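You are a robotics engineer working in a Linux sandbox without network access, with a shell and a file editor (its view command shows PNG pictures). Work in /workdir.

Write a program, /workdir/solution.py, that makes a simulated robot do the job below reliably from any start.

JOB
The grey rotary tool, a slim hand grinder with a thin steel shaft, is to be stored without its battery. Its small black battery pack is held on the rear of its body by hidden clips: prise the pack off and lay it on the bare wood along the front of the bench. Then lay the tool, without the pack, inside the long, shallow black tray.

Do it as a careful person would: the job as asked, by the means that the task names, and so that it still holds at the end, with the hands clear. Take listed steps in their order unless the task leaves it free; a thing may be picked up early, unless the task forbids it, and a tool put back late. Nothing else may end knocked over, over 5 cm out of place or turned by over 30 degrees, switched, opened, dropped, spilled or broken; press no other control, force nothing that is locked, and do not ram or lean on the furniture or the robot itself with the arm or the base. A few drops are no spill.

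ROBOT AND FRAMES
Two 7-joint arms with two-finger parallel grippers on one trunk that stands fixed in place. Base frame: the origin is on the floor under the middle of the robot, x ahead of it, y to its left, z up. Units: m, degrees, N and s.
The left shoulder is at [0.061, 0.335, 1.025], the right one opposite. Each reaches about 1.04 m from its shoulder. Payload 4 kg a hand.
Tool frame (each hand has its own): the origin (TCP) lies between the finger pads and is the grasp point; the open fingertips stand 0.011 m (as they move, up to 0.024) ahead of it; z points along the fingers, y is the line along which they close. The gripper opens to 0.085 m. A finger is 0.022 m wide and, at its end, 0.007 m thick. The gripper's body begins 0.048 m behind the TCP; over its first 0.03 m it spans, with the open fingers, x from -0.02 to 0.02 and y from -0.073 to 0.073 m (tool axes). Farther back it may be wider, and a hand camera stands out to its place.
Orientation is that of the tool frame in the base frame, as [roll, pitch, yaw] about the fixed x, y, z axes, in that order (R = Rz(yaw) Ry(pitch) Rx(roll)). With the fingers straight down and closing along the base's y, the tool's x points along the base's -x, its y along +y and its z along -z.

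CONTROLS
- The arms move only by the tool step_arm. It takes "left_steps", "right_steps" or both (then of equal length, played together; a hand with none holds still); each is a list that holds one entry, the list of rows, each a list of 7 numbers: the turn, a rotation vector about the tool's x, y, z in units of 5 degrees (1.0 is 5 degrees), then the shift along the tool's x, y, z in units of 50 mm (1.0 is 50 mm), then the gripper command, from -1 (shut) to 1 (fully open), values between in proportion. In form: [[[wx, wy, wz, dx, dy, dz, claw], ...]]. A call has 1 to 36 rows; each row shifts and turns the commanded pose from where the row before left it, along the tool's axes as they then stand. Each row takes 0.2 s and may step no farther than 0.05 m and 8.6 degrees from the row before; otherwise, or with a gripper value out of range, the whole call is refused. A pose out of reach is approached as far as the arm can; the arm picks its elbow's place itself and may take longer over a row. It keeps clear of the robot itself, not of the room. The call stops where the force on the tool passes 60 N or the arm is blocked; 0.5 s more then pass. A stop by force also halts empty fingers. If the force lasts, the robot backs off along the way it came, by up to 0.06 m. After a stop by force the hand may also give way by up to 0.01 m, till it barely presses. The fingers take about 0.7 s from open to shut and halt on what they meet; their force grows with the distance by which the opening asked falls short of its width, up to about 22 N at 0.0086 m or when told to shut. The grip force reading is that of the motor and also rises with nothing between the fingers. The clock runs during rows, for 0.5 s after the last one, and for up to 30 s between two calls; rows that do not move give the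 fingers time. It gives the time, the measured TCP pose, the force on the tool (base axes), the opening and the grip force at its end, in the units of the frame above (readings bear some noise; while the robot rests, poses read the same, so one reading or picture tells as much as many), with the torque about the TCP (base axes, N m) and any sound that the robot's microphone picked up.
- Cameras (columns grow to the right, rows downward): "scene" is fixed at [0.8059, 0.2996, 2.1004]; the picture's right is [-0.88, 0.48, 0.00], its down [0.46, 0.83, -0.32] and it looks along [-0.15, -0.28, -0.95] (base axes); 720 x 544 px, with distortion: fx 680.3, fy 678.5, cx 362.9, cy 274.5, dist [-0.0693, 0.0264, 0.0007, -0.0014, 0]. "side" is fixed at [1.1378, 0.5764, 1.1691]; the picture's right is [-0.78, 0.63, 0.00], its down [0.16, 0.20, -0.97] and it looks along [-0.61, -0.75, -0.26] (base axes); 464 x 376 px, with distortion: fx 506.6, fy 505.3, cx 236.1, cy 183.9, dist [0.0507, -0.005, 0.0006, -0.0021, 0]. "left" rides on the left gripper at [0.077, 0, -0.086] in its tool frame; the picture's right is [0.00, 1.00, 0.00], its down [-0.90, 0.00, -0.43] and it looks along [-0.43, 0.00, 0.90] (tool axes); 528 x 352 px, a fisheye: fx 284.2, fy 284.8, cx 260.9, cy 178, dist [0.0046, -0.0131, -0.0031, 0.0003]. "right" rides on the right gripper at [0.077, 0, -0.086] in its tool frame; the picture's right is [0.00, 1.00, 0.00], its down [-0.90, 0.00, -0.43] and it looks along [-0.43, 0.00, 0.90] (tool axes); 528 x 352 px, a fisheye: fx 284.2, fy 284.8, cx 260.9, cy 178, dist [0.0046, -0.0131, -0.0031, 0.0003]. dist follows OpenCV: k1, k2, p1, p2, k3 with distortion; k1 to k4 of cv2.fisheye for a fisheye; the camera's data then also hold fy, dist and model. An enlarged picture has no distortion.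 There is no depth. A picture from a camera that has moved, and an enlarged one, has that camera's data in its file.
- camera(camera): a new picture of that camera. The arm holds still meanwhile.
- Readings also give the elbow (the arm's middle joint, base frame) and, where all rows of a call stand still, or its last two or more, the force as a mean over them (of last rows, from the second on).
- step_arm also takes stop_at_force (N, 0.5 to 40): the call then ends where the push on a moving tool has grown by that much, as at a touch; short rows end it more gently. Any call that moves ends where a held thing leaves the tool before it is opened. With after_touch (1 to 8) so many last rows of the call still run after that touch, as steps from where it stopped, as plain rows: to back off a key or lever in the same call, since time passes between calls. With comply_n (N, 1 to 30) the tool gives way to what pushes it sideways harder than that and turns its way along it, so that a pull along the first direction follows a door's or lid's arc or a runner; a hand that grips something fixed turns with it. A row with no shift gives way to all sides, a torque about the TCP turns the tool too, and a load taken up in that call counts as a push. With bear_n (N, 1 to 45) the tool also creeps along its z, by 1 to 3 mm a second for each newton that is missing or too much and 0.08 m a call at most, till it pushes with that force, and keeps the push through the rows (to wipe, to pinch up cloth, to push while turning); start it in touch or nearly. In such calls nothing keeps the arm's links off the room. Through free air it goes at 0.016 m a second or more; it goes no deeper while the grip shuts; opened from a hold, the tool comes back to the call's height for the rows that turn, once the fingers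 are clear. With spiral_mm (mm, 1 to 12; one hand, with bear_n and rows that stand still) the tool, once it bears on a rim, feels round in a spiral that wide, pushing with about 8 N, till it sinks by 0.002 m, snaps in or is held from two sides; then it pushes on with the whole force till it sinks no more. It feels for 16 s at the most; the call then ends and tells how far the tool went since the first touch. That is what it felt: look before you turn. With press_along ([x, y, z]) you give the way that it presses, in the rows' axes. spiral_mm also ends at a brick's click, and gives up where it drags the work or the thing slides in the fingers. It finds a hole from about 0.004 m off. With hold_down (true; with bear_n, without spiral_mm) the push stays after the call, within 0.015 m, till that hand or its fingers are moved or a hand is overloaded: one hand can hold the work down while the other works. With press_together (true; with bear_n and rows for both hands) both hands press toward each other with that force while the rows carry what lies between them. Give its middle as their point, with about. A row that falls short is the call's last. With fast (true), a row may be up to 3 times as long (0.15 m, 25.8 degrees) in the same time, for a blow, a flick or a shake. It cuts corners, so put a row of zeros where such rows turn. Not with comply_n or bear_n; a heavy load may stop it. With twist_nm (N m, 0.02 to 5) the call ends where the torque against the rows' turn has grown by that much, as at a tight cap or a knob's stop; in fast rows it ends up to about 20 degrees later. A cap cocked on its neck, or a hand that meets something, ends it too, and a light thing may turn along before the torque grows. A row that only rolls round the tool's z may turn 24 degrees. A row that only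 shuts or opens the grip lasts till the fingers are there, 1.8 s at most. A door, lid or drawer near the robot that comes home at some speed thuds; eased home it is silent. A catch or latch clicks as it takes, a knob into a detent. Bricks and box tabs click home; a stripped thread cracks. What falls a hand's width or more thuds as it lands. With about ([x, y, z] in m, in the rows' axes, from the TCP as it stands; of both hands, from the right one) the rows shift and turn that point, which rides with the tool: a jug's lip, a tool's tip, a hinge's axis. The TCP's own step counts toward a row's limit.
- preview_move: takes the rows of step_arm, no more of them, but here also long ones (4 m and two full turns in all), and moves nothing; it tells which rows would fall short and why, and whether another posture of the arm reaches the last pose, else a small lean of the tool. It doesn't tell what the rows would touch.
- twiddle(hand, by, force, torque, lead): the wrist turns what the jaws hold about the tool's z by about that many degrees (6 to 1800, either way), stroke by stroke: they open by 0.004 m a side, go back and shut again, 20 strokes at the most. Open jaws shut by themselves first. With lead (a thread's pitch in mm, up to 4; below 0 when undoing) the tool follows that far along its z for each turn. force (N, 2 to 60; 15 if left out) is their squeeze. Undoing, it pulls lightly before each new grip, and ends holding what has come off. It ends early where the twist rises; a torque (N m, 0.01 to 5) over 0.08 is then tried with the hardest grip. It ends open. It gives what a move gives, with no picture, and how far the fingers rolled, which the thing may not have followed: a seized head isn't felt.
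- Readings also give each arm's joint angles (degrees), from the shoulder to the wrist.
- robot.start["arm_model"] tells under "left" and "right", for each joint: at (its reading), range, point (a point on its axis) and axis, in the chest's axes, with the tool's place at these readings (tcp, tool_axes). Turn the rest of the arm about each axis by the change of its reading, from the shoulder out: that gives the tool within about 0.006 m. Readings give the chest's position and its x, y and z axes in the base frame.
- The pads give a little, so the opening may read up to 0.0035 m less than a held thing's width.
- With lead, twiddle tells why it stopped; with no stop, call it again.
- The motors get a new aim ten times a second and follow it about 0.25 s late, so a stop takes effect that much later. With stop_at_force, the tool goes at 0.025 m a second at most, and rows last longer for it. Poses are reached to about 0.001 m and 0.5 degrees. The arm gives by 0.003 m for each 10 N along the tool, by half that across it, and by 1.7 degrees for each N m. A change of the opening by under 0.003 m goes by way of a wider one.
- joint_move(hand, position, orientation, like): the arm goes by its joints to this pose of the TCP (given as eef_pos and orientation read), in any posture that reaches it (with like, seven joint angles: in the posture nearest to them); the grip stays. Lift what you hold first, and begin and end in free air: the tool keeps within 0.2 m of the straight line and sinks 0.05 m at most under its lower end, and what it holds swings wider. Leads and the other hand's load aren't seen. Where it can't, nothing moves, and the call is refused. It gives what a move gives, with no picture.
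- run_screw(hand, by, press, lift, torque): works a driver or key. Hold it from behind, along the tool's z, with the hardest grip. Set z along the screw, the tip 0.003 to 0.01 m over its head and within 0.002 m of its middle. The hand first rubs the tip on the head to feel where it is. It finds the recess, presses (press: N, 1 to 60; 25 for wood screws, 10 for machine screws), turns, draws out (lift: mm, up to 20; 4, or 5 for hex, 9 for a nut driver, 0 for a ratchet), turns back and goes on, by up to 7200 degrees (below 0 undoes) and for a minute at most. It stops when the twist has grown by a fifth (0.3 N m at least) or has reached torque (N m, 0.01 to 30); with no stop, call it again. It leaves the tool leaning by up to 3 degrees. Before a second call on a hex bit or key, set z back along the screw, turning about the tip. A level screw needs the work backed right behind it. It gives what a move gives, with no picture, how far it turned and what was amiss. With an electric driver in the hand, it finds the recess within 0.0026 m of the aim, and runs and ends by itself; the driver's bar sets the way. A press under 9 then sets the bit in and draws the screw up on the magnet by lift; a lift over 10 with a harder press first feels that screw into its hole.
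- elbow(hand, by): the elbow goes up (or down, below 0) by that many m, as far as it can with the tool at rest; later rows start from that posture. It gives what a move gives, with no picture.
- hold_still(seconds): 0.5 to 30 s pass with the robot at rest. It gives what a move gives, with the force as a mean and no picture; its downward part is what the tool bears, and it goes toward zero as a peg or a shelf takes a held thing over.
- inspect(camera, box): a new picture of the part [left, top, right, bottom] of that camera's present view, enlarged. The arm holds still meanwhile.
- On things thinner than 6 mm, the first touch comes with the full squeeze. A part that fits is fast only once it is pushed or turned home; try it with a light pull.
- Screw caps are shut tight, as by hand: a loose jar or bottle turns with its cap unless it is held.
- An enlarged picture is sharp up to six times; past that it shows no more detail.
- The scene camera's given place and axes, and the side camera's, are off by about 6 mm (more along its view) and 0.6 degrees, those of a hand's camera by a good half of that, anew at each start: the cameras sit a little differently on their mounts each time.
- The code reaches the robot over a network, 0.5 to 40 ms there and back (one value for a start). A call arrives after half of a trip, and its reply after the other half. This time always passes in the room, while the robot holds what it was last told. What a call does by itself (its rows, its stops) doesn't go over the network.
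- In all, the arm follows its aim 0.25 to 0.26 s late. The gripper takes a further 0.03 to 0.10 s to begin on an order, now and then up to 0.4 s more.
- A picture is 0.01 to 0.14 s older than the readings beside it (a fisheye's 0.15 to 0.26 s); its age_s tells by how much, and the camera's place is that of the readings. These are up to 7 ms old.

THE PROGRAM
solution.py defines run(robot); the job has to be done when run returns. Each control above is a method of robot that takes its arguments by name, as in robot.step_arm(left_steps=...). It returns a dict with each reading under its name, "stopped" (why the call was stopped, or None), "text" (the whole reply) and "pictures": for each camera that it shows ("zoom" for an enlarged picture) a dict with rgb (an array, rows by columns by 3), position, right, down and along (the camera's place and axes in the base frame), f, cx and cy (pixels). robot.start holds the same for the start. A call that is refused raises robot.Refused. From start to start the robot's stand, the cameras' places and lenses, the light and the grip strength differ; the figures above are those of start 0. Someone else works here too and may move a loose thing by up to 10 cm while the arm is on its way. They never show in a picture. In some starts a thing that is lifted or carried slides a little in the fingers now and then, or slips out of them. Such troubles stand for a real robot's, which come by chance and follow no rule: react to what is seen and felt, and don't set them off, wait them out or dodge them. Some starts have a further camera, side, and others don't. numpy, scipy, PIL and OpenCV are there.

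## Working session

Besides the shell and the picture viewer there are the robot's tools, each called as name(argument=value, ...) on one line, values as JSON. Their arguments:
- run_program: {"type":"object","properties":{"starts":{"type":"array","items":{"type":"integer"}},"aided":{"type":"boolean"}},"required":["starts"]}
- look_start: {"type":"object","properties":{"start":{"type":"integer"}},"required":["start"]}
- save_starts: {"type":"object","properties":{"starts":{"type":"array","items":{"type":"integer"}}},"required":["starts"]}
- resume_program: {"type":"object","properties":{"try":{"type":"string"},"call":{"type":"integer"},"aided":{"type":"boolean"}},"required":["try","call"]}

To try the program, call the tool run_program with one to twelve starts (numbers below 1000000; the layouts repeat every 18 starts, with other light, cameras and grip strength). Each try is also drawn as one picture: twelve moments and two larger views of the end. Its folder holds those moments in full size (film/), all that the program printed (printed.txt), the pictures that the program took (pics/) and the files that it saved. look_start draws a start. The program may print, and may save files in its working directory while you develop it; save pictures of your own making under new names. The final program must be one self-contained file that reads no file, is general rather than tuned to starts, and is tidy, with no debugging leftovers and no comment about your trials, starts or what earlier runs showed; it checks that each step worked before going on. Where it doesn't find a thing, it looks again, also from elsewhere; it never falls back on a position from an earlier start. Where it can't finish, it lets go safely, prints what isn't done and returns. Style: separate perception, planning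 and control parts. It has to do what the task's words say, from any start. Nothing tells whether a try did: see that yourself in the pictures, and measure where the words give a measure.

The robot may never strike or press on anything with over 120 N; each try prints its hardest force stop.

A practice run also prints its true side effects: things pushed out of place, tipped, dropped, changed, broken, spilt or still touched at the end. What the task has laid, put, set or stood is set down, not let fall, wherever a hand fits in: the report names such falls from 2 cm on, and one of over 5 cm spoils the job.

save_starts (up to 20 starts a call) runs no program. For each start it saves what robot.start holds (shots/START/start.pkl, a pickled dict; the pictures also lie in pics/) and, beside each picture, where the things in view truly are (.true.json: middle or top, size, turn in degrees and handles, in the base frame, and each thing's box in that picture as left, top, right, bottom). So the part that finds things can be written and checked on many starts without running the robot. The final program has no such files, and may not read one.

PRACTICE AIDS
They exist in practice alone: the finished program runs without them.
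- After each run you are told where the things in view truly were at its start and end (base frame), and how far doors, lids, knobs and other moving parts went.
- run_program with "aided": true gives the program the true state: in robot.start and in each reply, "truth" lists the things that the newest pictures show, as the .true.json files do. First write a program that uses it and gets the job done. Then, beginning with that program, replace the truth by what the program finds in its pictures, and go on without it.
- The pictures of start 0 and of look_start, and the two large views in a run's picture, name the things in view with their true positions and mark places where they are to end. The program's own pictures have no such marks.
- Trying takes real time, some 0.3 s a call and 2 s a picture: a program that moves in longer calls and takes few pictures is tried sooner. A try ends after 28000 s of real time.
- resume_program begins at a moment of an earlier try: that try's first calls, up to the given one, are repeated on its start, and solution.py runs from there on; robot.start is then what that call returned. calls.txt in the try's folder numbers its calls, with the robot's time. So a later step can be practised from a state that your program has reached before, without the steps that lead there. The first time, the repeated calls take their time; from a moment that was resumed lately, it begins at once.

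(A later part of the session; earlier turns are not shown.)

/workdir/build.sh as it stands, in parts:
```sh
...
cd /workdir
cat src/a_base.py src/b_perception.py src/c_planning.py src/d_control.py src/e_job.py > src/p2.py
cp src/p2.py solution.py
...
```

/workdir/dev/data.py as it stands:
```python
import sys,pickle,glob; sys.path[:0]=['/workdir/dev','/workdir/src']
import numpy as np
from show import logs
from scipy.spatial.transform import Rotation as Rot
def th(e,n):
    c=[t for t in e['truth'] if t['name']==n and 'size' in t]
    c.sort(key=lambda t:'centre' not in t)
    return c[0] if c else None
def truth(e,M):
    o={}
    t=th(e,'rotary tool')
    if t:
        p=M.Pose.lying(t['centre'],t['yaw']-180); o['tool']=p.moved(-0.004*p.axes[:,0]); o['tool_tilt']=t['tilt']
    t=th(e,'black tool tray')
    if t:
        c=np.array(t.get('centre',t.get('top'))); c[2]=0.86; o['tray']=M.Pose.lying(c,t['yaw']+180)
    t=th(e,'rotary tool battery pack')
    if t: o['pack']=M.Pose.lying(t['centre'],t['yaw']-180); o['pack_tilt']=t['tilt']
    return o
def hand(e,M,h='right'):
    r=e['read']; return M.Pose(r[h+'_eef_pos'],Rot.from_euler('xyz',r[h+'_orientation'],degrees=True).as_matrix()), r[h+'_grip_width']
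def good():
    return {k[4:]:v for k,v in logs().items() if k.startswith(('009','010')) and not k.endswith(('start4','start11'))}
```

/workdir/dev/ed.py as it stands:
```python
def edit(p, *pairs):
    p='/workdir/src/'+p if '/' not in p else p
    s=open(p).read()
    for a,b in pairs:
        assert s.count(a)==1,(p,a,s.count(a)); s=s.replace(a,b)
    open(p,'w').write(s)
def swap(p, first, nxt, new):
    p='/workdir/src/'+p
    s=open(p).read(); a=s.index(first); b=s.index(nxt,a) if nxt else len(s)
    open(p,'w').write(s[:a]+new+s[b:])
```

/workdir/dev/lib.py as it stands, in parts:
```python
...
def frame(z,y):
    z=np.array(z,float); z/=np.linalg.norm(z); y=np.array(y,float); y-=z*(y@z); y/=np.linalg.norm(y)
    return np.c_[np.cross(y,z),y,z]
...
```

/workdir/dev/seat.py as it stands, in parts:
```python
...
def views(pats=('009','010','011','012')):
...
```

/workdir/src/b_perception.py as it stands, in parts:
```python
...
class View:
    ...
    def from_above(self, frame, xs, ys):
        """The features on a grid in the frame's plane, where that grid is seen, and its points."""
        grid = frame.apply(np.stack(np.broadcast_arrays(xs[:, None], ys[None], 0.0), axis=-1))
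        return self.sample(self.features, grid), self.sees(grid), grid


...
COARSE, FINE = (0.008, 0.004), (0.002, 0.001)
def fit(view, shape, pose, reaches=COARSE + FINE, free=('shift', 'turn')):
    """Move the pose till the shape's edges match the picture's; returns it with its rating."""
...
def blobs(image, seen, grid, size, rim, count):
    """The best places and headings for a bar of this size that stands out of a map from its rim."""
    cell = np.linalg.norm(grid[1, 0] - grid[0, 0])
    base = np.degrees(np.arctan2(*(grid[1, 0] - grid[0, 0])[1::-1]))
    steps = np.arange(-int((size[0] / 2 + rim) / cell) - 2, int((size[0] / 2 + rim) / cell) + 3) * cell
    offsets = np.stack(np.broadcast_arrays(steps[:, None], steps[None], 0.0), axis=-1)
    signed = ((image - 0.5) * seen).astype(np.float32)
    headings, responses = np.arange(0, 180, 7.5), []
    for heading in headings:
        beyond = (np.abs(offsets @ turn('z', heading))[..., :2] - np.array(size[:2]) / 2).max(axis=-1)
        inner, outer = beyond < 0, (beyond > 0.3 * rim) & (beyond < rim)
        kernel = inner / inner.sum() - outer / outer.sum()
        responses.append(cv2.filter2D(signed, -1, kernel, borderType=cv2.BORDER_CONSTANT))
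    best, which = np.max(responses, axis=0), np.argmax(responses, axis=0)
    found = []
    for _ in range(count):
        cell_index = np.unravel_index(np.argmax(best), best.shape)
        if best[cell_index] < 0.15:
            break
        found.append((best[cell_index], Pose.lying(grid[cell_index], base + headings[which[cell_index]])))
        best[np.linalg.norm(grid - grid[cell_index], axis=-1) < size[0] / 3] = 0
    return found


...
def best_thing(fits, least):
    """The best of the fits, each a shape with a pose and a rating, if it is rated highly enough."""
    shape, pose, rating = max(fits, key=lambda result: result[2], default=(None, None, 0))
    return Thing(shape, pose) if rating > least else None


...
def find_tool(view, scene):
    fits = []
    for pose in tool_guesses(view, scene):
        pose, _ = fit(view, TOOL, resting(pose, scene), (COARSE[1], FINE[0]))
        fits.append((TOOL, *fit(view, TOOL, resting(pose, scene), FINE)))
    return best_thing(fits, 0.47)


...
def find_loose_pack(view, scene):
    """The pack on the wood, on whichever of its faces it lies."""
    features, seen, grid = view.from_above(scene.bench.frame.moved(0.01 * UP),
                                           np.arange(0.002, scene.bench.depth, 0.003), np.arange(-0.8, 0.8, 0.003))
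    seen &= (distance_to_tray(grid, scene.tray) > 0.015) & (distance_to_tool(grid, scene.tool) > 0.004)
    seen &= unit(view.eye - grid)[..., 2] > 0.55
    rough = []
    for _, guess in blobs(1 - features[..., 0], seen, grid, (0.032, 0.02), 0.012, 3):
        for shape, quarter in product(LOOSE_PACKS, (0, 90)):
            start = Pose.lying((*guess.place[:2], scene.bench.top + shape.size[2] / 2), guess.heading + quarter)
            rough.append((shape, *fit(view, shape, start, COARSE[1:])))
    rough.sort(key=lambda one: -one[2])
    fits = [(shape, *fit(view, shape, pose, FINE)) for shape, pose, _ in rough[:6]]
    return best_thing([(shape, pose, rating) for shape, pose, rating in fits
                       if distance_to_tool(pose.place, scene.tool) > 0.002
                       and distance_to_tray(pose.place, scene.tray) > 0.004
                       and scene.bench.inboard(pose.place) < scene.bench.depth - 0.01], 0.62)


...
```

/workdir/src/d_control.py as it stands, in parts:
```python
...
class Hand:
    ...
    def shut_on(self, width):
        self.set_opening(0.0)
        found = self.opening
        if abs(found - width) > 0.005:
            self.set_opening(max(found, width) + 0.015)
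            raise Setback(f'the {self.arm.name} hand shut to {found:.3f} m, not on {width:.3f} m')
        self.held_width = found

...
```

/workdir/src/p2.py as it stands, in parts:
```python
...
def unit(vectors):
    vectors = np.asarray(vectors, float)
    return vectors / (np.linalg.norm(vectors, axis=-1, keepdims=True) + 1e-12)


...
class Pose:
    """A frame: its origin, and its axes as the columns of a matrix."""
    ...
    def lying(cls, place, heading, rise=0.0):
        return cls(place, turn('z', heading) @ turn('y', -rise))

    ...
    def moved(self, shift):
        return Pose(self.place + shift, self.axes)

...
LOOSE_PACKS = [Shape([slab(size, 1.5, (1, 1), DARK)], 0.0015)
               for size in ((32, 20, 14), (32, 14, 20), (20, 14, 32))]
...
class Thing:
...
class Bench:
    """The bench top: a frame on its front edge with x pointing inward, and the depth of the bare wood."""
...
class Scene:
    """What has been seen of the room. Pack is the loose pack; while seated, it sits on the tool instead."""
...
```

run_program(starts=[2,9,10,11,12,13], aided=true)

```text
start 2: the program ran to its end; ended at 480 s after 352 calls; force stops 0; side effects: none; picture: runs/015_start2/film.png
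truly, at the start (base frame, m): rotary tool middle [0.686, -0.15, 0.877], turned 180.0 degrees; bench front strip top [0.755, 0.45, 0.86], turned -90.0 degrees; black tool tray top [0.75, 0.15, 0.863], turned -90.0 degrees; rotary tool battery pack middle [0.642, -0.15, 0.901], turned 180.0 degrees; rotary tool switch middle [0.713, -0.15, 0.897], slid to 0.0 (shut 0.0, open 0.012); rotary tool spindle middle [0.815, -0.15, 0.877], turned to 0.0 degrees (shut 0.0, open 360.0)
truly, at the end (base frame, m): rotary tool middle [0.749, 0.193, 0.881], turned 90.0 degrees; bench front strip top [0.755, 0.45, 0.86], turned -90.0 degrees; black tool tray top [0.75, 0.15, 0.863], turned -90.0 degrees; rotary tool battery pack middle [0.721, -0.428, 0.867], turned 154.0 degrees
truly, parts that move: rotary tool switch slides from 0 (shut) to 12 (open) mm: 0 at the start, 0 to 0 on the way, 0 at the end; rotary tool spindle turns from 0 (shut) to 360 (open) degrees: 0 at the start, 0 to 0 on the way, -0 at the end; top tool chest drawer slides from 0 (shut) to 375 (open) mm: 0 at the start, 0 to 0 on the way, 0 at the end; spare pot's shaft turns from 0 (shut) to 300 (open) degrees: 0 at the start, 0 to 0 on the way, 0 at the end; soldering station switch turns from -20 (shut) to 20 (open) degrees: -20 at the start, -20 to -20 on the way, -20 at the end; heat dial turns from 0 (shut) to 180 (open) degrees: 0 at the start, 0 to 0 on the way, 0 at the end; second tool chest drawer slides from 0 (shut) to 375 (open) mm: 0 at the start, 0 to 0 on the way, 0 at the end; third tool chest drawer slides from 0 (shut) to 375 (open) mm: 0 at the start, 0 to 0 on the way, 0 at the end
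FAULT droppack 0.16
Setback: injected slip.
FAULT droptool 0.38
Setback: injected slip.
Setback: the pack is nowhere to be seen.
Setback: the pack is nowhere to be seen.
Setback: the pack is nowhere to be seen.
Setback: the right hand shut to 0.020 m, not on 0.014 m.
Setback: the pack is nowhere to be seen.
Setback: the pack is nowhere to be seen.
Done: the pack lies on the wood and the tool in the tray.
time 479.6

start 9: the program ran to its end; ended at 197 s after 134 calls; force stops 0; side effects: none; picture: runs/015_start9/film.png
truly, at the start (base frame, m): rotary tool middle [0.736, -0.15, 0.877], turned 180.0 degrees; bench front strip top [0.805, 0.45, 0.86], turned -90.0 degrees; black tool tray top [0.8, 0.15, 0.863], turned -90.0 degrees; rotary tool battery pack middle [0.692, -0.15, 0.901], turned 180.0 degrees; rotary tool switch middle [0.763, -0.15, 0.897], slid to 0.0 (shut 0.0, open 0.012)
truly, at the end (base frame, m): rotary tool middle [0.802, 0.193, 0.881], turned 90.0 degrees; bench front strip top [0.805, 0.45, 0.86], turned -90.0 degrees; black tool tray top [0.8, 0.15, 0.863], turned -90.0 degrees
truly, parts that move: rotary tool switch slides from 0 (shut) to 12 (open) mm: 0 at the start, 0 to 0 on the way, 0 at the end; rotary tool spindle turns from 0 (shut) to 360 (open) degrees: 0 at the start, 0 to 0 on the way, 0 at the end; top tool chest drawer slides from 0 (shut) to 375 (open) mm: 0 at the start, 0 to 0 on the way, 0 at the end; spare pot's shaft turns from 0 (shut) to 300 (open) degrees: 0 at the start, 0 to 0 on the way, 0 at the end; soldering station switch turns from -20 (shut) to 20 (open) degrees: -20 at the start, -20 to -20 on the way, -20 at the end; heat dial turns from 0 (shut) to 180 (open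) degrees: 0 at the start, 0 to 0 on the way, 0 at the end; second tool chest drawer slides from 0 (shut) to 375 (open) mm: 0 at the start, 0 to 0 on the way, 0 at the end; third tool chest drawer slides from 0 (shut) to 375 (open) mm: 0 at the start, 0 to 0 on the way, 0 at the end
FAULT droppack 0.19
Setback: injected slip.
Setback: the pack lay too close to the tool to be picked up.
FAULT droptool 0.26
Setback: injected slip.
Done: the pack lies on the wood and the tool in the tray.
time 196.6

start 10: the program ran to its end; ended at 193 s after 124 calls; force stops 0; side effects: none; picture: runs/015_start10/film.png
truly, at the start (base frame, m): rotary tool middle [0.686, -0.15, 0.877], turned 180.0 degrees; bench front strip top [0.755, 0.45, 0.86], turned -90.0 degrees; black tool tray top [0.75, 0.15, 0.863], turned -90.0 degrees; rotary tool battery pack middle [0.642, -0.15, 0.901], turned 180.0 degrees; black tool tray middle [0.75, 0.15, 0.869], turned -90.0 degrees; rotary tool switch middle [0.713, -0.15, 0.897], slid to 0.0 (shut 0.0, open 0.012)
truly, at the end (base frame, m): rotary tool middle [0.751, 0.197, 0.882], turned 91.0 degrees; bench front strip top [0.755, 0.45, 0.86], turned -90.0 degrees; black tool tray top [0.751, 0.152, 0.863], turned -90.0 degrees; rotary tool battery pack middle [0.73, -0.369, 0.867], turned 155.0 degrees
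truly, parts that move: rotary tool switch slides from 0 (shut) to 12 (open) mm: 0 at the start, 0 to 0.1 on the way, 0 at the end; rotary tool spindle turns from 0 (shut) to 360 (open) degrees: 0 at the start, 0 to 0 on the way, 0 at the end; top tool chest drawer slides from 0 (shut) to 375 (open) mm: 0 at the start, 0 to 0 on the way, 0 at the end; soldering station switch turns from -20 (shut) to 20 (open) degrees: -20 at the start, -20 to -20 on the way, -20 at the end; heat dial turns from 0 (shut) to 180 (open) degrees: 0 at the start, 0 to 0 on the way, 0 at the end; spare pot's shaft turns from 0 (shut) to 300 (open) degrees: 0 at the start, 0 to 0 on the way, 0 at the end; second tool chest drawer slides from 0 (shut) to 375 (open) mm: 0 at the start, 0 to 0 on the way, 0 at the end; third tool chest drawer slides from 0 (shut) to 375 (open) mm: 0 at the start, 0 to 0 on the way, 0 at the end
FAULT droppack 0.14
Setback: injected slip.
FAULT droptool 0.44
Setback: injected slip.
Done: the pack lies on the wood and the tool in the tray.
time 192.5

start 11: the program ran to its end; ended at 152 s after 103 calls; force stops 0; side effects: none; picture: runs/015_start11/film.png
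truly, at the start (base frame, m): rotary tool middle [0.686, -0.15, 0.877], turned 180.0 degrees; bench front strip top [0.755, 0.45, 0.86], turned -90.0 degrees; black tool tray top [0.75, 0.15, 0.863], turned -90.0 degrees; black tool tray middle [0.75, 0.15, 0.869], turned -90.0 degrees; rotary tool battery pack middle [0.642, -0.15, 0.901], turned 180.0 degrees
truly, at the end (base frame, m): rotary tool middle [0.752, 0.198, 0.881], turned 91.0 degrees; bench front strip top [0.755, 0.45, 0.86], turned -90.0 degrees; black tool tray top [0.75, 0.15, 0.863], turned -90.0 degrees; rotary tool battery pack middle [0.732, -0.383, 0.867], turned 154.0 degrees
truly, parts that move: rotary tool switch slides from 0 (shut) to 12 (open) mm: 0 at the start, 0 to 0 on the way, 0 at the end; rotary tool spindle turns from 0 (shut) to 360 (open) degrees: 0 at the start, 0 to 0 on the way, -0 at the end; top tool chest drawer slides from 0 (shut) to 375 (open) mm: 0 at the start, 0 to 0 on the way, 0 at the end; spare pot's shaft turns from 0 (shut) to 300 (open) degrees: 0 at the start, 0 to 0 on the way, 0 at the end; soldering station switch turns from -20 (shut) to 20 (open) degrees: -20 at the start, -20 to -20 on the way, -20 at the end; heat dial turns from 0 (shut) to 180 (open) degrees: 0 at the start, 0 to 0 on the way, 0 at the end; second tool chest drawer slides from 0 (shut) to 375 (open) mm: 0 at the start, 0 to 0 on the way, 0 at the end; third tool chest drawer slides from 0 (shut) to 375 (open) mm: 0 at the start, 0 to 0 on the way, 0 at the end
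FAULT droppack 0.48
Setback: injected slip.
FAULT droptool 0.32
Setback: injected slip.
Done: the pack lies on the wood and the tool in the tray.
time 152.0

start 12: the program ran to its end; ended at 158 s after 112 calls; force stops 0; side effects: none; picture: runs/015_start12/film.png
truly, at the start (base frame, m): rotary tool middle [0.686, -0.15, 0.877], turned 180.0 degrees; bench front strip top [0.755, 0.45, 0.86], turned -90.0 degrees; black tool tray top [0.75, 0.15, 0.863], turned -90.0 degrees; rotary tool battery pack middle [0.642, -0.15, 0.901], turned 180.0 degrees; black tool tray middle [0.75, 0.15, 0.869], turned -90.0 degrees; rotary tool switch middle [0.713, -0.15, 0.897], slid to 0.0 (shut 0.0, open 0.012)
truly, at the end (base frame, m): rotary tool middle [0.751, 0.196, 0.881], turned 90.0 degrees; bench front strip top [0.755, 0.45, 0.86], turned -90.0 degrees; black tool tray top [0.75, 0.15, 0.863], turned -90.0 degrees; rotary tool battery pack middle [0.731, -0.37, 0.867], turned 152.0 degrees
truly, parts that move: rotary tool switch slides from 0 (shut) to 12 (open) mm: 0 at the start, 0 to 0 on the way, 0 at the end; rotary tool spindle turns from 0 (shut) to 360 (open) degrees: 0 at the start, 0 to 0 on the way, 0 at the end; top tool chest drawer slides from 0 (shut) to 375 (open) mm: 0 at the start, 0 to 0 on the way, 0 at the end; heat dial turns from 0 (shut) to 180 (open) degrees: 0 at the start, 0 to 0 on the way, 0 at the end; spare pot's shaft turns from 0 (shut) to 300 (open) degrees: 0 at the start, 0 to 0 on the way, 0 at the end; soldering station switch turns from -20 (shut) to 20 (open) degrees: -20 at the start, -20 to -20 on the way, -20 at the end; second tool chest drawer slides from 0 (shut) to 375 (open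) mm: 0 at the start, 0 to 0 on the way, 0 at the end; third tool chest drawer slides from 0 (shut) to 375 (open) mm: 0 at the start, 0 to 0 on the way, 0 at the end
FAULT droppack 0.41
Setback: injected slip.
FAULT droptool 0.7
Setback: injected slip.
Done: the pack lies on the wood and the tool in the tray.
time 158.3

start 13: the program ran to its end; ended at 163 s after 110 calls; force stops 0; side effects: none; picture: runs/015_start13/film.png
truly, at the start (base frame, m): rotary tool middle [0.686, -0.15, 0.877], turned 180.0 degrees; bench front strip top [0.755, 0.45, 0.86], turned -90.0 degrees; black tool tray top [0.75, 0.15, 0.863], turned -90.0 degrees; rotary tool battery pack middle [0.642, -0.15, 0.901], turned 180.0 degrees; rotary tool switch middle [0.713, -0.15, 0.897], slid to 0.0 (shut 0.0, open 0.012); black tool tray middle [0.75, 0.15, 0.869], turned -90.0 degrees
truly, at the end (base frame, m): rotary tool middle [0.751, 0.196, 0.881], turned 90.0 degrees; bench front strip top [0.755, 0.45, 0.86], turned -90.0 degrees; black tool tray top [0.75, 0.15, 0.863], turned -90.0 degrees; rotary tool battery pack middle [0.729, -0.384, 0.867], turned 157.0 degrees
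truly, parts that move: rotary tool switch slides from 0 (shut) to 12 (open) mm: 0 at the start, 0 to 0 on the way, 0 at the end; rotary tool spindle turns from 0 (shut) to 360 (open) degrees: 0 at the start, 0 to 0 on the way, -0 at the end; spare pot's shaft turns from 0 (shut) to 300 (open) degrees: 0 at the start, 0 to 0 on the way, 0 at the end; soldering station switch turns from -20 (shut) to 20 (open) degrees: -20 at the start, -20 to -20 on the way, -20 at the end; top tool chest drawer slides from 0 (shut) to 375 (open) mm: 0 at the start, 0 to 0 on the way, 0 at the end; heat dial turns from 0 (shut) to 180 (open) degrees: 0 at the start, 0 to 0 on the way, 0 at the end; second tool chest drawer slides from 0 (shut) to 375 (open) mm: 0 at the start, 0 to 0 on the way, 0 at the end; third tool chest drawer slides from 0 (shut) to 375 (open) mm: 0 at the start, 0 to 0 on the way, 0 at the end
FAULT droppack 0.44
Setback: injected slip.
FAULT droptool 0.2
Setback: injected slip.
Done: the pack lies on the wood and the tool in the tray.
time 162.6
```

```bash
cd /workdir; grep -E "pic |find_loose|Setback|FAULT" runs/015_start2/log.txt | cut -c1-150 | sed -n 20,75p;  python - <<'EOF'
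import sys; sys.path[:0]=['/workdir/dev','/workdir/src']
from seat import *
for k,i,e,v,t,hp,w in views(('014_start2',)):
    if i in (17,):
        sc=M.Scene(M.Bench(M.Pose((0.6233,0,0.86)),0.262),M.Thing(M.TRAY,M.Pose.lying((0.75,0.15,0.869),90)),M.Thing(M.TOOL,t['tool']) if 'tool' in t else None,seated=False)
        fe,seen,grid=v.from_above(sc.bench.frame.moved(0.01*M.UP),np.arange(0.002,sc.bench.depth,0.003),np.arange(-0.8,0.8,0.003))
        seen &= M.unit(v.eye - grid)[..., 2] > 0.55
        for r,g in M.blobs(1-fe[...,0],seen,grid,(0.032,0.02),0.012,3):
            print(r,g.place,g.heading)
            for sh in M.LOOSE_PACKS:
              for q in (0,90):
                p,rt=M.fit(v,sh,M.Pose.lying((*g.place[:2],0.86+sh.size[2]/2),g.heading+q),M.COARSE[1:]); p,r2=M.fit(v,sh,p,M.FINE); print('  ',sh.size,q,round(rt,2),round(r2,2),p.place.round(4),round(p.heading))
EOF
```

```text
  pic 16 left look_at/view/view tool [0.723, -0.208, 0.877] 155/0 pack [0.73, -0.369, 0.867] 155/0 tray [0.75, 0.15, 0.869] -90/0
  pic 17 left track_tool/view/view tool [0.723, -0.208, 0.877] 155/0 pack [0.73, -0.369, 0.867] 155/0 tray [0.75, 0.15, 0.869] -90/0
  pic 18 left track_tool/view/view tool [0.724, -0.207, 0.877] 155/0 pack [0.73, -0.369, 0.867] 155/0 tray [0.75, 0.15, 0.869] -90/0
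FAULT droptool 0.38
Setback: injected slip.
  pic 19 left look_at/view/view tool [0.73, -0.093, 0.877] 136/0 pack [0.73, -0.369, 0.867] 155/0 tray [0.75, 0.15, 0.869] -90/0
  pic 20 left look_at/view/view tool [0.73, -0.093, 0.877] 136/0 pack [0.73, -0.369, 0.867] 155/0 tray [0.75, 0.15, 0.869] -90/0
  pic 21 left track_tool/view/view tool [0.73, -0.093, 0.877] 136/0 pack [0.73, -0.369, 0.867] 155/0 tray [0.75, 0.15, 0.869] -90/0
  pic 22 left track_tool/view/view tool [0.732, -0.092, 0.877] 136/0 pack [0.73, -0.369, 0.867] 155/0 tray [0.75, 0.15, 0.869] -90/0
  pic 23 left check_over_target/view/view tool [0.747, 0.193, 0.909] 90/0 pack [0.73, -0.369, 0.867] 155/0 tray [0.75, 0.15, 0.869] -90/0
  pic 24 left look_at/view/view tool [0.749, 0.193, 0.881] 90/0 pack [0.73, -0.369, 0.867] 155/0 tray [0.75, 0.15, 0.869] -90/0
  pic 25 scene check_from_afar/overhead/view tool [0.749, 0.193, 0.881] 90/0 pack [0.73, -0.369, 0.867] 155/0 tray [0.75, 0.15, 0.869] -90/0
     find_loose_pack None 1.6s
  pic 26 right look_at/view/view tool [0.749, 0.193, 0.881] 90/0 pack [0.73, -0.369, 0.867] 155/0 tray [0.75, 0.15, 0.869] -90/0
     find_loose_pack None 1.2s
  pic 27 scene places_to_search/overhead/view tool [0.749, 0.193, 0.881] 90/0 pack [0.73, -0.369, 0.867] 155/0 tray [0.75, 0.15, 0.869] -90/0
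     find_loose_pack None 1.3s
  pic 28 right look_at/view/view tool [0.749, 0.193, 0.881] 90/0 pack [0.73, -0.369, 0.867] 155/0 tray [0.75, 0.15, 0.869] -90/0
     find_loose_pack [ 0.7292 -0.3647  0.8695] h 155.2 rise 0.0 rate 0.86 ERR [-0.8  4.3  2.5] 0.2 size [32. 14. 20.] 1.3s
  pic 29 right look_at/view/view tool [0.749, 0.193, 0.881] 90/0 pack [0.73, -0.369, 0.867] 155/0 tray [0.75, 0.15, 0.869] -90/0
     find_loose_pack None 1.7s
  pic 30 right look_at/view/view tool [0.749, 0.193, 0.881] 90/0 pack [0.73, -0.369, 0.867] 155/0 tray [0.75, 0.15, 0.869] -90/0
     find_loose_pack [ 0.7307 -0.369   0.8665] h 154.0 rise 0.0 rate 0.82 ERR [ 0.7 -0.  -0.5] -1.0 size [32. 20. 14.] 1.2s
  pic 31 right look_at/view/view tool [0.749, 0.193, 0.881] 90/0 pack [0.73, -0.369, 0.867] 155/0 tray [0.75, 0.15, 0.869] -90/0
     find_loose_pack None 1.2s
  pic 32 right look_at/view/view tool [0.749, 0.193, 0.881] 90/0 pack [0.73, -0.369, 0.867] 155/0 tray [0.75, 0.15, 0.869] -90/0
     find_loose_pack [ 0.7285 -0.3661  0.8665] h 158.1 rise 0.0 rate 0.85 ERR [-1.5  2.9 -0.5] 3.1 size [32. 20. 14.] 1.1s
  pic 33 right look_at/view/view tool [0.749, 0.193, 0.881] 90/0 pack [0.73, -0.369, 0.867] 155/0 tray [0.75, 0.15, 0.869] -90/0
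     find_loose_pack None 1.2s
  pic 34 right look_at/view/view tool [0.749, 0.193, 0.881] 90/0 pack [0.73, -0.369, 0.867] 155/0 tray [0.75, 0.15, 0.869] -90/0
     find_loose_pack None 1.1s
  pic 35 right look_at/view/view tool [0.749, 0.193, 0.881] 90/0 pack [0.73, -0.369, 0.867] 155/0 tray [0.75, 0.15, 0.869] -90/0
     find_loose_pack None 1.2s
Setback: the pack is nowhere to be seen.
  pic 36 right look_at/view/view tool [0.749, 0.193, 0.881] 90/0 pack [0.73, -0.369, 0.867] 155/0 tray [0.75, 0.15, 0.869] -90/0
  pic 37 right look_at/view/view tool [0.749, 0.193, 0.881] 90/0 pack [0.73, -0.369, 0.867] 155/0 tray [0.75, 0.15, 0.869] -90/0
     find_loose_pack None 0.9s
  pic 38 scene places_to_search/overhead/view tool [0.749, 0.193, 0.881] 90/0 pack [0.73, -0.369, 0.867] 155/0 tray [0.75, 0.15, 0.869] -90/0
     find_loose_pack None 1.1s
  pic 39 right look_at/view/view tool [0.749, 0.193, 0.881] 90/0 pack [0.73, -0.369, 0.867] 155/0 tray [0.75, 0.15, 0.869] -90/0
     find_loose_pack [ 0.7278 -0.3653  0.8695] h 154.0 rise 0.0 rate 0.86 ERR [-2.2  3.7  2.5] -1.0 size [32. 14. 20.] 1.3s
  pic 40 right look_at/view/view tool [0.749, 0.193, 0.881] 90/0 pack [0.73, -0.369, 0.867] 155/0 tray [0.75, 0.15, 0.869] -90/0
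     find_loose_pack None 1.2s
  pic 41 right look_at/view/view tool [0.749, 0.193, 0.881] 90/0 pack [0.73, -0.369, 0.867] 155/0 tray [0.75, 0.15, 0.869] -90/0
     find_loose_pack [ 0.7311 -0.369   0.8665] h 153.8 rise 0.0 rate 0.82 ERR [ 1.1  0.  -0.5] -1.2 size [32. 20. 14.] 1.2s
  pic 42 right look_at/view/view tool [0.749, 0.193, 0.881] 90/0 pack [0.73, -0.369, 0.867] 155/0 tray [0.75, 0.15, 0.869] -90/0
     find_loose_pack None 1.0s
  pic 43 right look_at/view/view tool [0.749, 0.193, 0.881] 90/0 pack [0.73, -0.369, 0.867] 155/0 tray [0.75, 0.15, 0.869] -90/0
     find_loose_pack None 0.9s
  pic 44 right look_at/view/view tool [0.749, 0.193, 0.881] 90/0 pack [0.73, -0.369, 0.867] 155/0 tray [0.75, 0.15, 0.869] -90/0
     find_loose_pack None 1.6s
  pic 45 right look_at/view/view tool [0.749, 0.193, 0.881] 90/0 pack [0.73, -0.369, 0.867] 155/0 tray [0.75, 0.15, 0.869] -90/0
     find_loose_pack None 1.4s
Setback: the pack is nowhere to be seen.
  pic 46 right look_at/view/view tool [0.749, 0.193, 0.881] 90/0 pack [0.73, -0.369, 0.867] 155/0 tray [0.75, 0.15, 0.869] -90/0
  pic 47 right look_at/view/view tool [0.749, 0.193, 0.881] 90/0 pack [0.73, -0.369, 0.867] 155/0 tray [0.75, 0.15, 0.869] -90/0
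0.7647544 [ 0.7273 -0.368   0.87  ] 142.5
   [0.032 0.02  0.014] 0 0.78 0.75 [ 0.729  -0.3687  0.867 ] 154
   [0.032 0.02  0.014] 90 0.78 0.75 [ 0.7289 -0.3687  0.867 ] 154
   [0.032 0.014 0.02 ] 0 0.8 0.6 [ 0.729  -0.3687  0.87  ] 155
   [0.032 0.014 0.02 ] 90 0.8 0.6 [ 0.7287 -0.3691  0.87  ] 158
   [0.02  0.014 0.032] 0 0.75 0.55 [ 0.7256 -0.3671  0.876 ] 154
   [0.02  0.014 0.032] 90 0.65 0.58 [ 0.723 -0.366  0.876] -115
0.47149453 [ 0.7363 -0.374   0.87  ] 135.0
   [0.032 0.02  0.014] 0 0.78 0.75 [ 0.729  -0.3687  0.867 ] 154
   [0.032 0.02  0.014] 90 0.78 0.75 [ 0.729  -0.3687  0.867 ] 154
   [0.032 0.014 0.02 ] 0 0.8 0.6 [ 0.729  -0.3688  0.87  ] 155
   [0.032 0.014 0.02 ] 90 0.79 0.6 [ 0.7288 -0.3689  0.87  ] 157
   [0.02  0.014 0.032] 0 0.75 0.55 [ 0.7256 -0.3671  0.876 ] 154
   [0.02  0.014 0.032] 90 0.65 0.57 [ 0.735  -0.3717  0.876 ] -113
0.41438308 [ 0.7183 -0.362   0.87  ] 135.0
   [0.032 0.02  0.014] 0 0.78 0.75 [ 0.729  -0.3688  0.867 ] 154
   [0.032 0.02  0.014] 90 0.78 0.76 [ 0.729  -0.3687  0.867 ] 154
   [0.032 0.014 0.02 ] 0 0.8 0.6 [ 0.7288 -0.369   0.87  ] 157
   [0.032 0.014 0.02 ] 90 0.8 0.59 [ 0.7288 -0.3691  0.87  ] 158
   [0.02  0.014 0.032] 0 0.69 0.55 [ 0.7256 -0.3671  0.876 ] 154
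   [0.02  0.014 0.032] 90 0.64 0.58 [ 0.7229 -0.366   0.876 ] -115
```

```bash
cd /workdir; python - <<'EOF'
import sys; sys.path.insert(0,'/workdir/dev'); from ed import *
swap('b_perception.py','    rough = []\n','    return best_thing([(shape, pose, rating)','''    fits = []
    for (_, guess), shape in product(blobs(1 - features[..., 0], seen, grid, (0.032, 0.02), 0.012, 3), LOOSE_PACKS):
        place = (*guess.place[:2], scene.bench.top + shape.size[2] / 2)
        rough = [fit(view, shape, Pose.lying(place, guess.heading + quarter), COARSE[1:]) for quarter in (0, 90)]
        fits += [(shape, *fit(view, shape, pose, FINE)) for pose, rating in rough if rating > 0.45]
''')
edit('b_perception.py',('< size[0] / 3] = 0','< max(size[0] / 3, size[1])] = 0'))
edit('d_control.py',('if abs(found - width) > 0.005:','if abs(found - width) > 0.008:'))
EOF
sed -n '/FAULT droppack/,$p' runs/015_start10/log.txt | grep -v -E "preview|untwist|look_at/bring|park" | cut -c1-260
```

```text
FAULT droppack 0.14
  45.8 lay_pack/move/set_opening r [0.6868, -0.1895, 0.9272] F [-0.03, -0.17, -0.02] w 0.0318 j [12, 49, -6, 52, 7, 75, -41] 
  47.1 prise_pack/lay_pack/move r [0.6865, -0.1871, 0.9711] F [0.3, 0.2, 0.6] w 0.0318 j [12, 48, -5, 47, 6, 82, -41] 
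  48.6 lay_pack/move/set_opening r [0.6866, -0.1871, 0.9711] F [0.2, -0.14, 0.2] w 0.0001 j [12, 48, -5, 47, 6, 82, -41] 
Setback: injected slip.
  49.6 <module>/let_go/feel_toward l [0.6726, -0.1821, 0.8818] F [-0.1, -0.7, 0.4] w 0.034 j [65, 60, 29, 91, 156, 31, -11] ["stopped in row 1 (left hand): the force on the tool changed by as much as was asked; the commanded pose now lies on the row's line, as
  50.9 let_go/release/set_opening l [0.6726, -0.1821, 0.8818] F [0.19, 0.01, 0.37] w 0.0494 j [65, 60, 29, 91, 156, 31, -11] 
  52.4 <module>/let_go/release l [0.6129, -0.1537, 0.9069] F [-0.2, 0.6, 0.0] w 0.0494 j [70, 53, 29, 104, 155, 37, -11] 
  pic 8 right look_at/view/view tool [0.726, -0.208, 0.877] 154/0 pack [0.687, -0.189, 0.902] 156/0 tray [0.75, 0.15, 0.869] -90/0
     find_tool [ 0.7242 -0.2084  0.8767] h -25.3 rise 0.0 rate 0.68 ERR [ 1.8 -2.1 -0.3] 0.7 1.1s
     find_seated_pack [ 0.6885 -0.1911  0.9007] h -23.6 rise 0.0 rate 0.76 ERR [ 1.5 -2.1 -1.3] 0.4 size [32. 20. 14.] 0.0s
  75.0 hold_tool/reach_behind_tool/travel l [0.6109, -0.1565, 0.9042] F [-0.6, 0.1, -0.5] w 0.0685 j [60, 51, 13, 104, -31, -42, -176] 
  pic 9 right track_tool/view/view tool [0.726, -0.208, 0.877] 154/0 pack [0.687, -0.189, 0.902] 156/0 tray [0.75, 0.15, 0.869] -90/0
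     find_tool [ 0.7238 -0.2074  0.8767] h -25.2 rise 0.0 rate 0.68 ERR [ 1.4 -1.1 -0.3] 0.8 0.8s
  79.4 prise_pack/hold_tool/feel_toward l [0.6712, -0.1801, 0.8812] F [-0.4, 0.9, -0.1] w 0.0685 j [47, 57, -1, 91, -34, -42, -161] 
  pic 10 right track_tool/view/view tool [0.726, -0.208, 0.877] 154/0 pack [0.687, -0.189, 0.902] 156/0 tray [0.75, 0.15, 0.869] -90/0
     find_tool [ 0.7241 -0.2074  0.8767] h -25.3 rise 0.0 rate 0.59 ERR [ 1.7 -1.1 -0.3] 0.7 1.0s
  82.0 hold_tool/shut_on/set_opening l [0.6711, -0.1803, 0.8815] F [0.2, 0.19, 0.04] w 0.0341 j [47, 57, -1, 91, -34, -42, -161] 
  82.9 prise_pack/hold_tool/move l [0.6699, -0.1807, 0.8814] F [0.1, 0.0, 0.8] w 0.0341 j [46, 57, -3, 91, -35, -43, -159] 
  pic 11 right look_at/view/view tool [0.726, -0.208, 0.877] 154/0 pack [0.687, -0.188, 0.902] 156/0 tray [0.75, 0.15, 0.869] -90/0
     find_tool [ 0.7233 -0.2069  0.8767] h -25.1 rise 0.0 rate 0.65 ERR [ 0.9 -0.6 -0.3] 0.9 0.8s
  85.3 deal_with_pack/prise_pack/travel r [0.6861, -0.1883, 0.9603] F [0.0, -0.4, -0.6] w 0.04 j [12, 49, -5, 47, 6, 82, -41] 
  pic 12 right prise_pack/view/view tool [0.726, -0.208, 0.877] 154/0 pack [0.686, -0.189, 0.902] 156/0 tray [0.75, 0.15, 0.869] -90/0
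     find_seated_pack [ 0.6871 -0.1897  0.9007] h -21.7 rise 0.0 rate 0.53 ERR [ 1.1 -0.7 -1.3] 2.3 size [32. 20. 14.] 0.1s
  86.3 prise_pack/take/move r [0.6863, -0.1907, 0.9595] F [-0.5, 0.3, 0.8] w 0.04 j [12, 49, -5, 47, 6, 82, -40] 
  88.7 prise_pack/take/feel_toward r [0.6872, -0.1894, 0.9201] F [-0.1, 0.3, 0.2] w 0.04 j [12, 50, -5, 52, 6, 76, -41] 
  90.2 take/shut_on/set_opening r [0.6872, -0.1895, 0.9201] F [-0.02, -0.05, 0.03] w 0.02 j [12, 50, -5, 52, 6, 76, -41] 
  91.1 prise_pack/prise/force_after r [0.6872, -0.1895, 0.9201] F [0.09, -0.07, 0.29] w 0.02 j [12, 50, -5, 52, 6, 76, -41] 
  92.3 prise_pack/prise/force_after r [0.687, -0.1896, 0.9212] F [0.17, 0.34, -0.13] w 0.02 j [12, 50, -4, 52, 6, 75, -41] 
  93.4 prise_pack/prise/force_after r [0.6864, -0.189, 0.922] F [0.89, 0.0, -0.28] w 0.02 j [12, 49, -4, 53, 6, 74, -41] 
  94.5 prise_pack/prise/force_after r [0.6861, -0.1891, 0.9227] F [0.06, 0.23, -0.18] w 0.02 j [12, 49, -4, 54, 6, 74, -42] 
  95.6 prise_pack/prise/force_after r [0.6863, -0.1895, 0.9247] F [0.28, 0.43, -0.46] w 0.02 j [12, 49, -4, 54, 7, 73, -42] 
  96.8 prise_pack/prise/force_after r [0.6859, -0.1892, 0.9261] F [0.17, -0.03, -0.43] w 0.02 j [13, 48, -4, 55, 7, 73, -42] 
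  97.9 prise_pack/prise/force_after r [0.686, -0.1892, 0.9273] F [-0.1, -0.01, -0.25] w 0.02 j [13, 48, -4, 56, 7, 72, -42] 
  99.0 prise_pack/prise/force_after r [0.6857, -0.1891, 0.9282] F [0.02, 0.02, -0.29] w 0.02 j [13, 47, -4, 56, 7, 71, -42] 
 102.2 prise_pack/lay_pack/move r [0.7323, -0.3693, 0.8896] F [-0.7, 0.5, -0.7] w 0.02 j [-4, 56, -4, 45, 5, 76, -24] 
 103.4 lay_pack/set_down/feel_toward r [0.7314, -0.3693, 0.8845] F [0.5, 0.7, 0.4] w 0.02 j [-4, 56, -4, 46, 5, 75, -24] ["stopped in row 2 (right hand): the force on the tool changed by as much as was asked; the commanded pose now lies on the row's line, as f
 104.7 lay_pack/release/set_opening r [0.7314, -0.3693, 0.8845] F [0.21, -0.01, -0.07] w 0.0345 j [-4, 56, -4, 46, 5, 75, -24] 
 106.2 prise_pack/lay_pack/release r [0.7305, -0.3689, 0.9393] F [-0.5, 0.4, 0.3] w 0.0345 j [-4, 54, -4, 40, 5, 83, -24] 
  pic 13 right lay_pack/view/view tool [0.726, -0.208, 0.877] 154/0 pack [0.73, -0.369, 0.867] 155/0 tray [0.75, 0.15, 0.869] -90/0
     find_loose_pack [ 0.7319 -0.369   0.8667] h 155.5 rise 0.0 rate 0.79 ERR [ 1.9 -0.  -0.3] 0.5 size [32. 20. 14.] 1.0s
 108.6 prise_pack/release/set_opening l [0.6696, -0.1809, 0.8814] F [-0.41, -0.26, -0.05] w 0.0497 j [46, 57, -3, 91, -35, -43, -159] 
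 110.2 deal_with_pack/prise_pack/release l [0.61, -0.1531, 0.9045] F [0.0, 0.1, -0.6] w 0.0497 j [46, 51, -8, 104, -36, -51, -159] 
  pic 14 left look_at/calibrate/calibrate tool [0.726, -0.208, 0.877] 154/0 pack [0.73, -0.369, 0.867] 155/0 tray [0.75, 0.15, 0.869] -90/0
     camera_offset [-0.0002988  -0.00068872  0.00220184] 0.1s
  pic 15 left look_at/view/view tool [0.726, -0.208, 0.877] 154/0 pack [0.73, -0.369, 0.867] 155/0 tray [0.75, 0.15, 0.869] -90/0
     find_tool [ 0.7225 -0.2052  0.8767] h -25.6 rise 0.0 rate 0.70 ERR [ 0.1  1.1 -0.3] 0.4 1.4s
  pic 16 left look_at/view/view tool [0.726, -0.208, 0.877] 154/0 pack [0.73, -0.369, 0.867] 155/0 tray [0.75, 0.15, 0.869] -90/0
     find_tray [0.7501 0.1519 0.8687] h 90.0 rise 0.0 rate 0.74 ERR [ 0.1  1.9 -0.3] -0.0 0.7s
     plan_transfers (5, [('left', 0.066, [-0.0065, 0.0, 0.015], [0.71, 0.0, -0.71], [0.75, 0.201, 0.88], [0.0, 0.0, 1.0], -90), ('left', 0.066, [-0.004, 0.0, 0.0164], [0.5, 0.0, -0.87], [0.75, 0.201, 0.88], [0.0, 0.0, 1.0], -90)]) 0.1s
 136.6 hover/bring/travel l [0.7174, -0.2019, 0.9445] F [-0.1, -0.2, 0.6] w 0.0664 j [40, 54, -7, 56, 36, 30, -42] 
  pic 17 left track_tool/view/view tool [0.726, -0.208, 0.877] 154/0 pack [0.73, -0.369, 0.867] 155/0 tray [0.75, 0.15, 0.869] -90/0
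     find_tool [ 0.7205 -0.2063  0.8767] h -25.6 rise 0.0 rate 0.70 ERR [-1.9 -0.1 -0.3] 0.4 1.3s
 138.9 transfer_tool/take/move l [0.7145, -0.2026, 0.9449] F [0.8, 0.3, -0.1] w 0.0664 j [41, 54, -6, 57, 37, 30, -43] 
 141.7 transfer_tool/take/feel_toward l [0.7139, -0.2052, 0.8916] F [-0.1, 0.4, -0.6] w 0.0664 j [41, 58, -6, 60, 42, 25, -50] 
 143.3 take/shut_on/set_opening l [0.7142, -0.2048, 0.8919] F [-0.15, 0.22, 0.83] w 0.034 j [41, 57, -6, 60, 42, 25, -50] 
  pic 18 left track_tool/view/view tool [0.725, -0.21, 0.877] 154/0 pack [0.73, -0.369, 0.867] 155/0 tray [0.75, 0.15, 0.869] -90/0
     find_tool [ 0.7214 -0.2085  0.8767] h -25.7 rise 0.0 rate 0.64 ERR [-0.  -0.2 -0.3] 0.3 1.5s
 147.7 store_tool/transfer_tool/move l [0.7259, -0.0456, 0.925] F [-0.1, -0.9, -2.7] w 0.034 j [-1, 55, -47, 76, 40, 22, 2] 
FAULT droptool 0.44
 149.0 transfer_tool/move/set_opening l [0.7262, -0.0457, 0.9245] F [-0.03, -0.1, -0.58] w 0.0462 j [-1, 55, -47, 76, 40, 21, 2] 
 150.4 store_tool/transfer_tool/move l [0.7267, -0.0457, 0.9709] F [-0.1, -0.4, -0.2] w 0.0462 j [-2, 53, -50, 73, 38, 28, 3] 
 151.9 transfer_tool/move/set_opening l [0.7267, -0.0457, 0.9707] F [0.02, -0.03, 0.1] w 0.0 j [-2, 53, -50, 73, 38, 27, 3] 
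Setback: injected slip.
  pic 19 left look_at/view/view tool [0.701, -0.084, 0.878] 133/128 pack [0.73, -0.369, 0.867] 155/0 tray [0.751, 0.152, 0.869] -90/0
     find_tool [ 0.6993 -0.0805  0.8767] h -46.9 rise 0.0 rate 0.63 ERR [ 1.   0.6 -1.3] 0.1 1.1s
  pic 20 left look_at/view/view tool [0.701, -0.084, 0.878] 133/128 pack [0.73, -0.369, 0.867] 155/0 tray [0.751, 0.152, 0.869] -90/0
     find_tool [ 0.6987 -0.0809  0.8767] h -47.1 rise 0.0 rate 0.64 ERR [ 0.5  0.1 -1.3] -0.1 1.0s
  pic 21 left look_at/view/view tool [0.701, -0.084, 0.878] 133/128 pack [0.73, -0.369, 0.867] 155/0 tray [0.751, 0.152, 0.869] -90/0
     find_tray [0.7512 0.1531 0.8687] h 90.1 rise 0.0 rate 0.76 ERR [ 0.2  1.1 -0.3] 0.1 0.7s
     plan_transfers (7, [('left', 0.066, [-0.0065, 0.0, 0.015], [0.71, 0.0, -0.71], [0.751, 0.202, 0.88], [0.0, 0.0, 1.0], -90), ('left', 0.066, [-0.004, 0.0, 0.0164], [0.5, 0.0, -0.87], [0.751, 0.202, 0.88], [0.0, 0.0, 1.0], -90)]) 0.2s
 163.9 hover/bring/travel l [0.6947, -0.0767, 0.9477] F [0.9, 0.5, 0.2] w 0.066 j [8, 47, -36, 80, 34, 17, -6] 
  pic 22 left track_tool/view/view tool [0.701, -0.084, 0.878] 133/128 pack [0.73, -0.369, 0.867] 155/0 tray [0.751, 0.152, 0.869] -90/0
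     find_tool [ 0.6989 -0.0808  0.8767] h -47.1 rise 0.0 rate 0.63 ERR [ 0.7  0.3 -1.3] -0.1 1.5s
 166.4 transfer_tool/take/move l [0.6941, -0.0754, 0.9479] F [-0.3, 0.7, -0.5] w 0.066 j [7, 48, -37, 80, 34, 17, -5] 
 169.4 transfer_tool/take/feel_toward l [0.6936, -0.0764, 0.892] F [0.4, -0.4, 0.0] w 0.066 j [9, 51, -31, 83, 35, 9, -7] 
 170.9 take/shut_on/set_opening l [0.6938, -0.0762, 0.8921] F [-0.03, -0.22, 0.26] w 0.0352 j [9, 51, -31, 83, 35, 9, -7] 
  pic 23 left track_tool/view/view tool [0.701, -0.084, 0.878] 133/128 pack [0.73, -0.369, 0.867] 155/0 tray [0.751, 0.152, 0.869] -90/0
     find_tool [ 0.699  -0.081   0.8767] h -47.2 rise 0.0 rate 0.57 ERR [ 0.7  0.1 -1.3] -0.2 1.4s
 177.3 store_tool/transfer_tool/move l [0.7493, 0.2089, 0.9238] F [0.2, -0.2, -2.4] w 0.0352 j [-21, 79, -80, 32, 32, 85, 79] 
  pic 24 left check_over_target/view/view tool [0.749, 0.198, 0.909] 91/129 pack [0.73, -0.369, 0.867] 155/0 tray [0.751, 0.152, 0.869] -90/0
     find_held_tool [0.7499 0.2024 0.9129] h -89.6 rise -2.8 rate 0.52 ERR [1.  0.4 3.7] -0.6 0.2s
     find_tray [0.7515 0.1535 0.8687] h 90.2 rise 0.0 rate 0.77 ERR [ 0.5  1.5 -0.3] 0.2 0.6s
 179.1 store_tool/transfer_tool/move l [0.7509, 0.2098, 0.9244] F [-0.4, 0.1, -2.5] w 0.0352 j [-21, 80, -81, 30, 30, 86, 81] 
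 181.2 transfer_tool/set_down/feel_toward l [0.7503, 0.2087, 0.8959] F [-0.5, 0.3, -0.8] w 0.0352 j [-22, 82, -80, 32, 30, 84, 82] ["stopped in row 3 (left hand): the force on the tool changed by as much as was asked; the commanded pose now lies on the row's l
 182.7 transfer_tool/release/set_opening l [0.7502, 0.2087, 0.8958] F [0.19, -0.09, -0.14] w 0.0507 j [-22, 82, -80, 33, 30, 83, 82] 
 184.3 store_tool/transfer_tool/release l [0.7507, 0.2322, 0.9528] F [-0.2, 0.9, 0.0] w 0.0507 j [-21, 78, -80, 26, 28, 91, 82] 
  pic 25 left look_at/view/view tool [0.751, 0.197, 0.882] 91/128 pack [0.73, -0.369, 0.867] 155/0 tray [0.751, 0.152, 0.869] -90/0
     find_tray [0.7512 0.1537 0.8687] h 90.1 rise 0.0 rate 0.76 ERR [ 0.2  1.7 -0.3] 0.1 0.6s
     find_tool [0.751  0.2019 0.8797] h -89.5 rise 0.0 rate 0.68 ERR [-0.   0.9 -2.3] -0.5 1.2s
     tool_margin 0.010694237995874573 0.0s
  pic 26 scene check_from_afar/overhead/view tool [0.751, 0.197, 0.882] 91/128 pack [0.73, -0.369, 0.867] 155/0 tray [0.751, 0.152, 0.869] -90/0
     find_tray [0.741  0.1404 0.8687] h 90.2 rise 0.0 rate 0.72 ERR [-10.  -11.6  -0.3] 0.2 0.7s
     find_tool [0.7409 0.1894 0.8797] h -89.3 rise 0.0 rate 0.69 ERR [-10.  -11.6  -2.3] -0.3 1.6s
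     find_loose_pack [ 0.7198 -0.3822  0.8667] h 154.7 rise 0.0 rate 0.89 ERR [-10.2 -13.2  -0.3] -0.3 size [32. 20. 14.] 1.0s
     tool_margin 0.011511962181727953 0.0s
Done: the pack lies on the wood and the tool in the tray.
time 192.5
```

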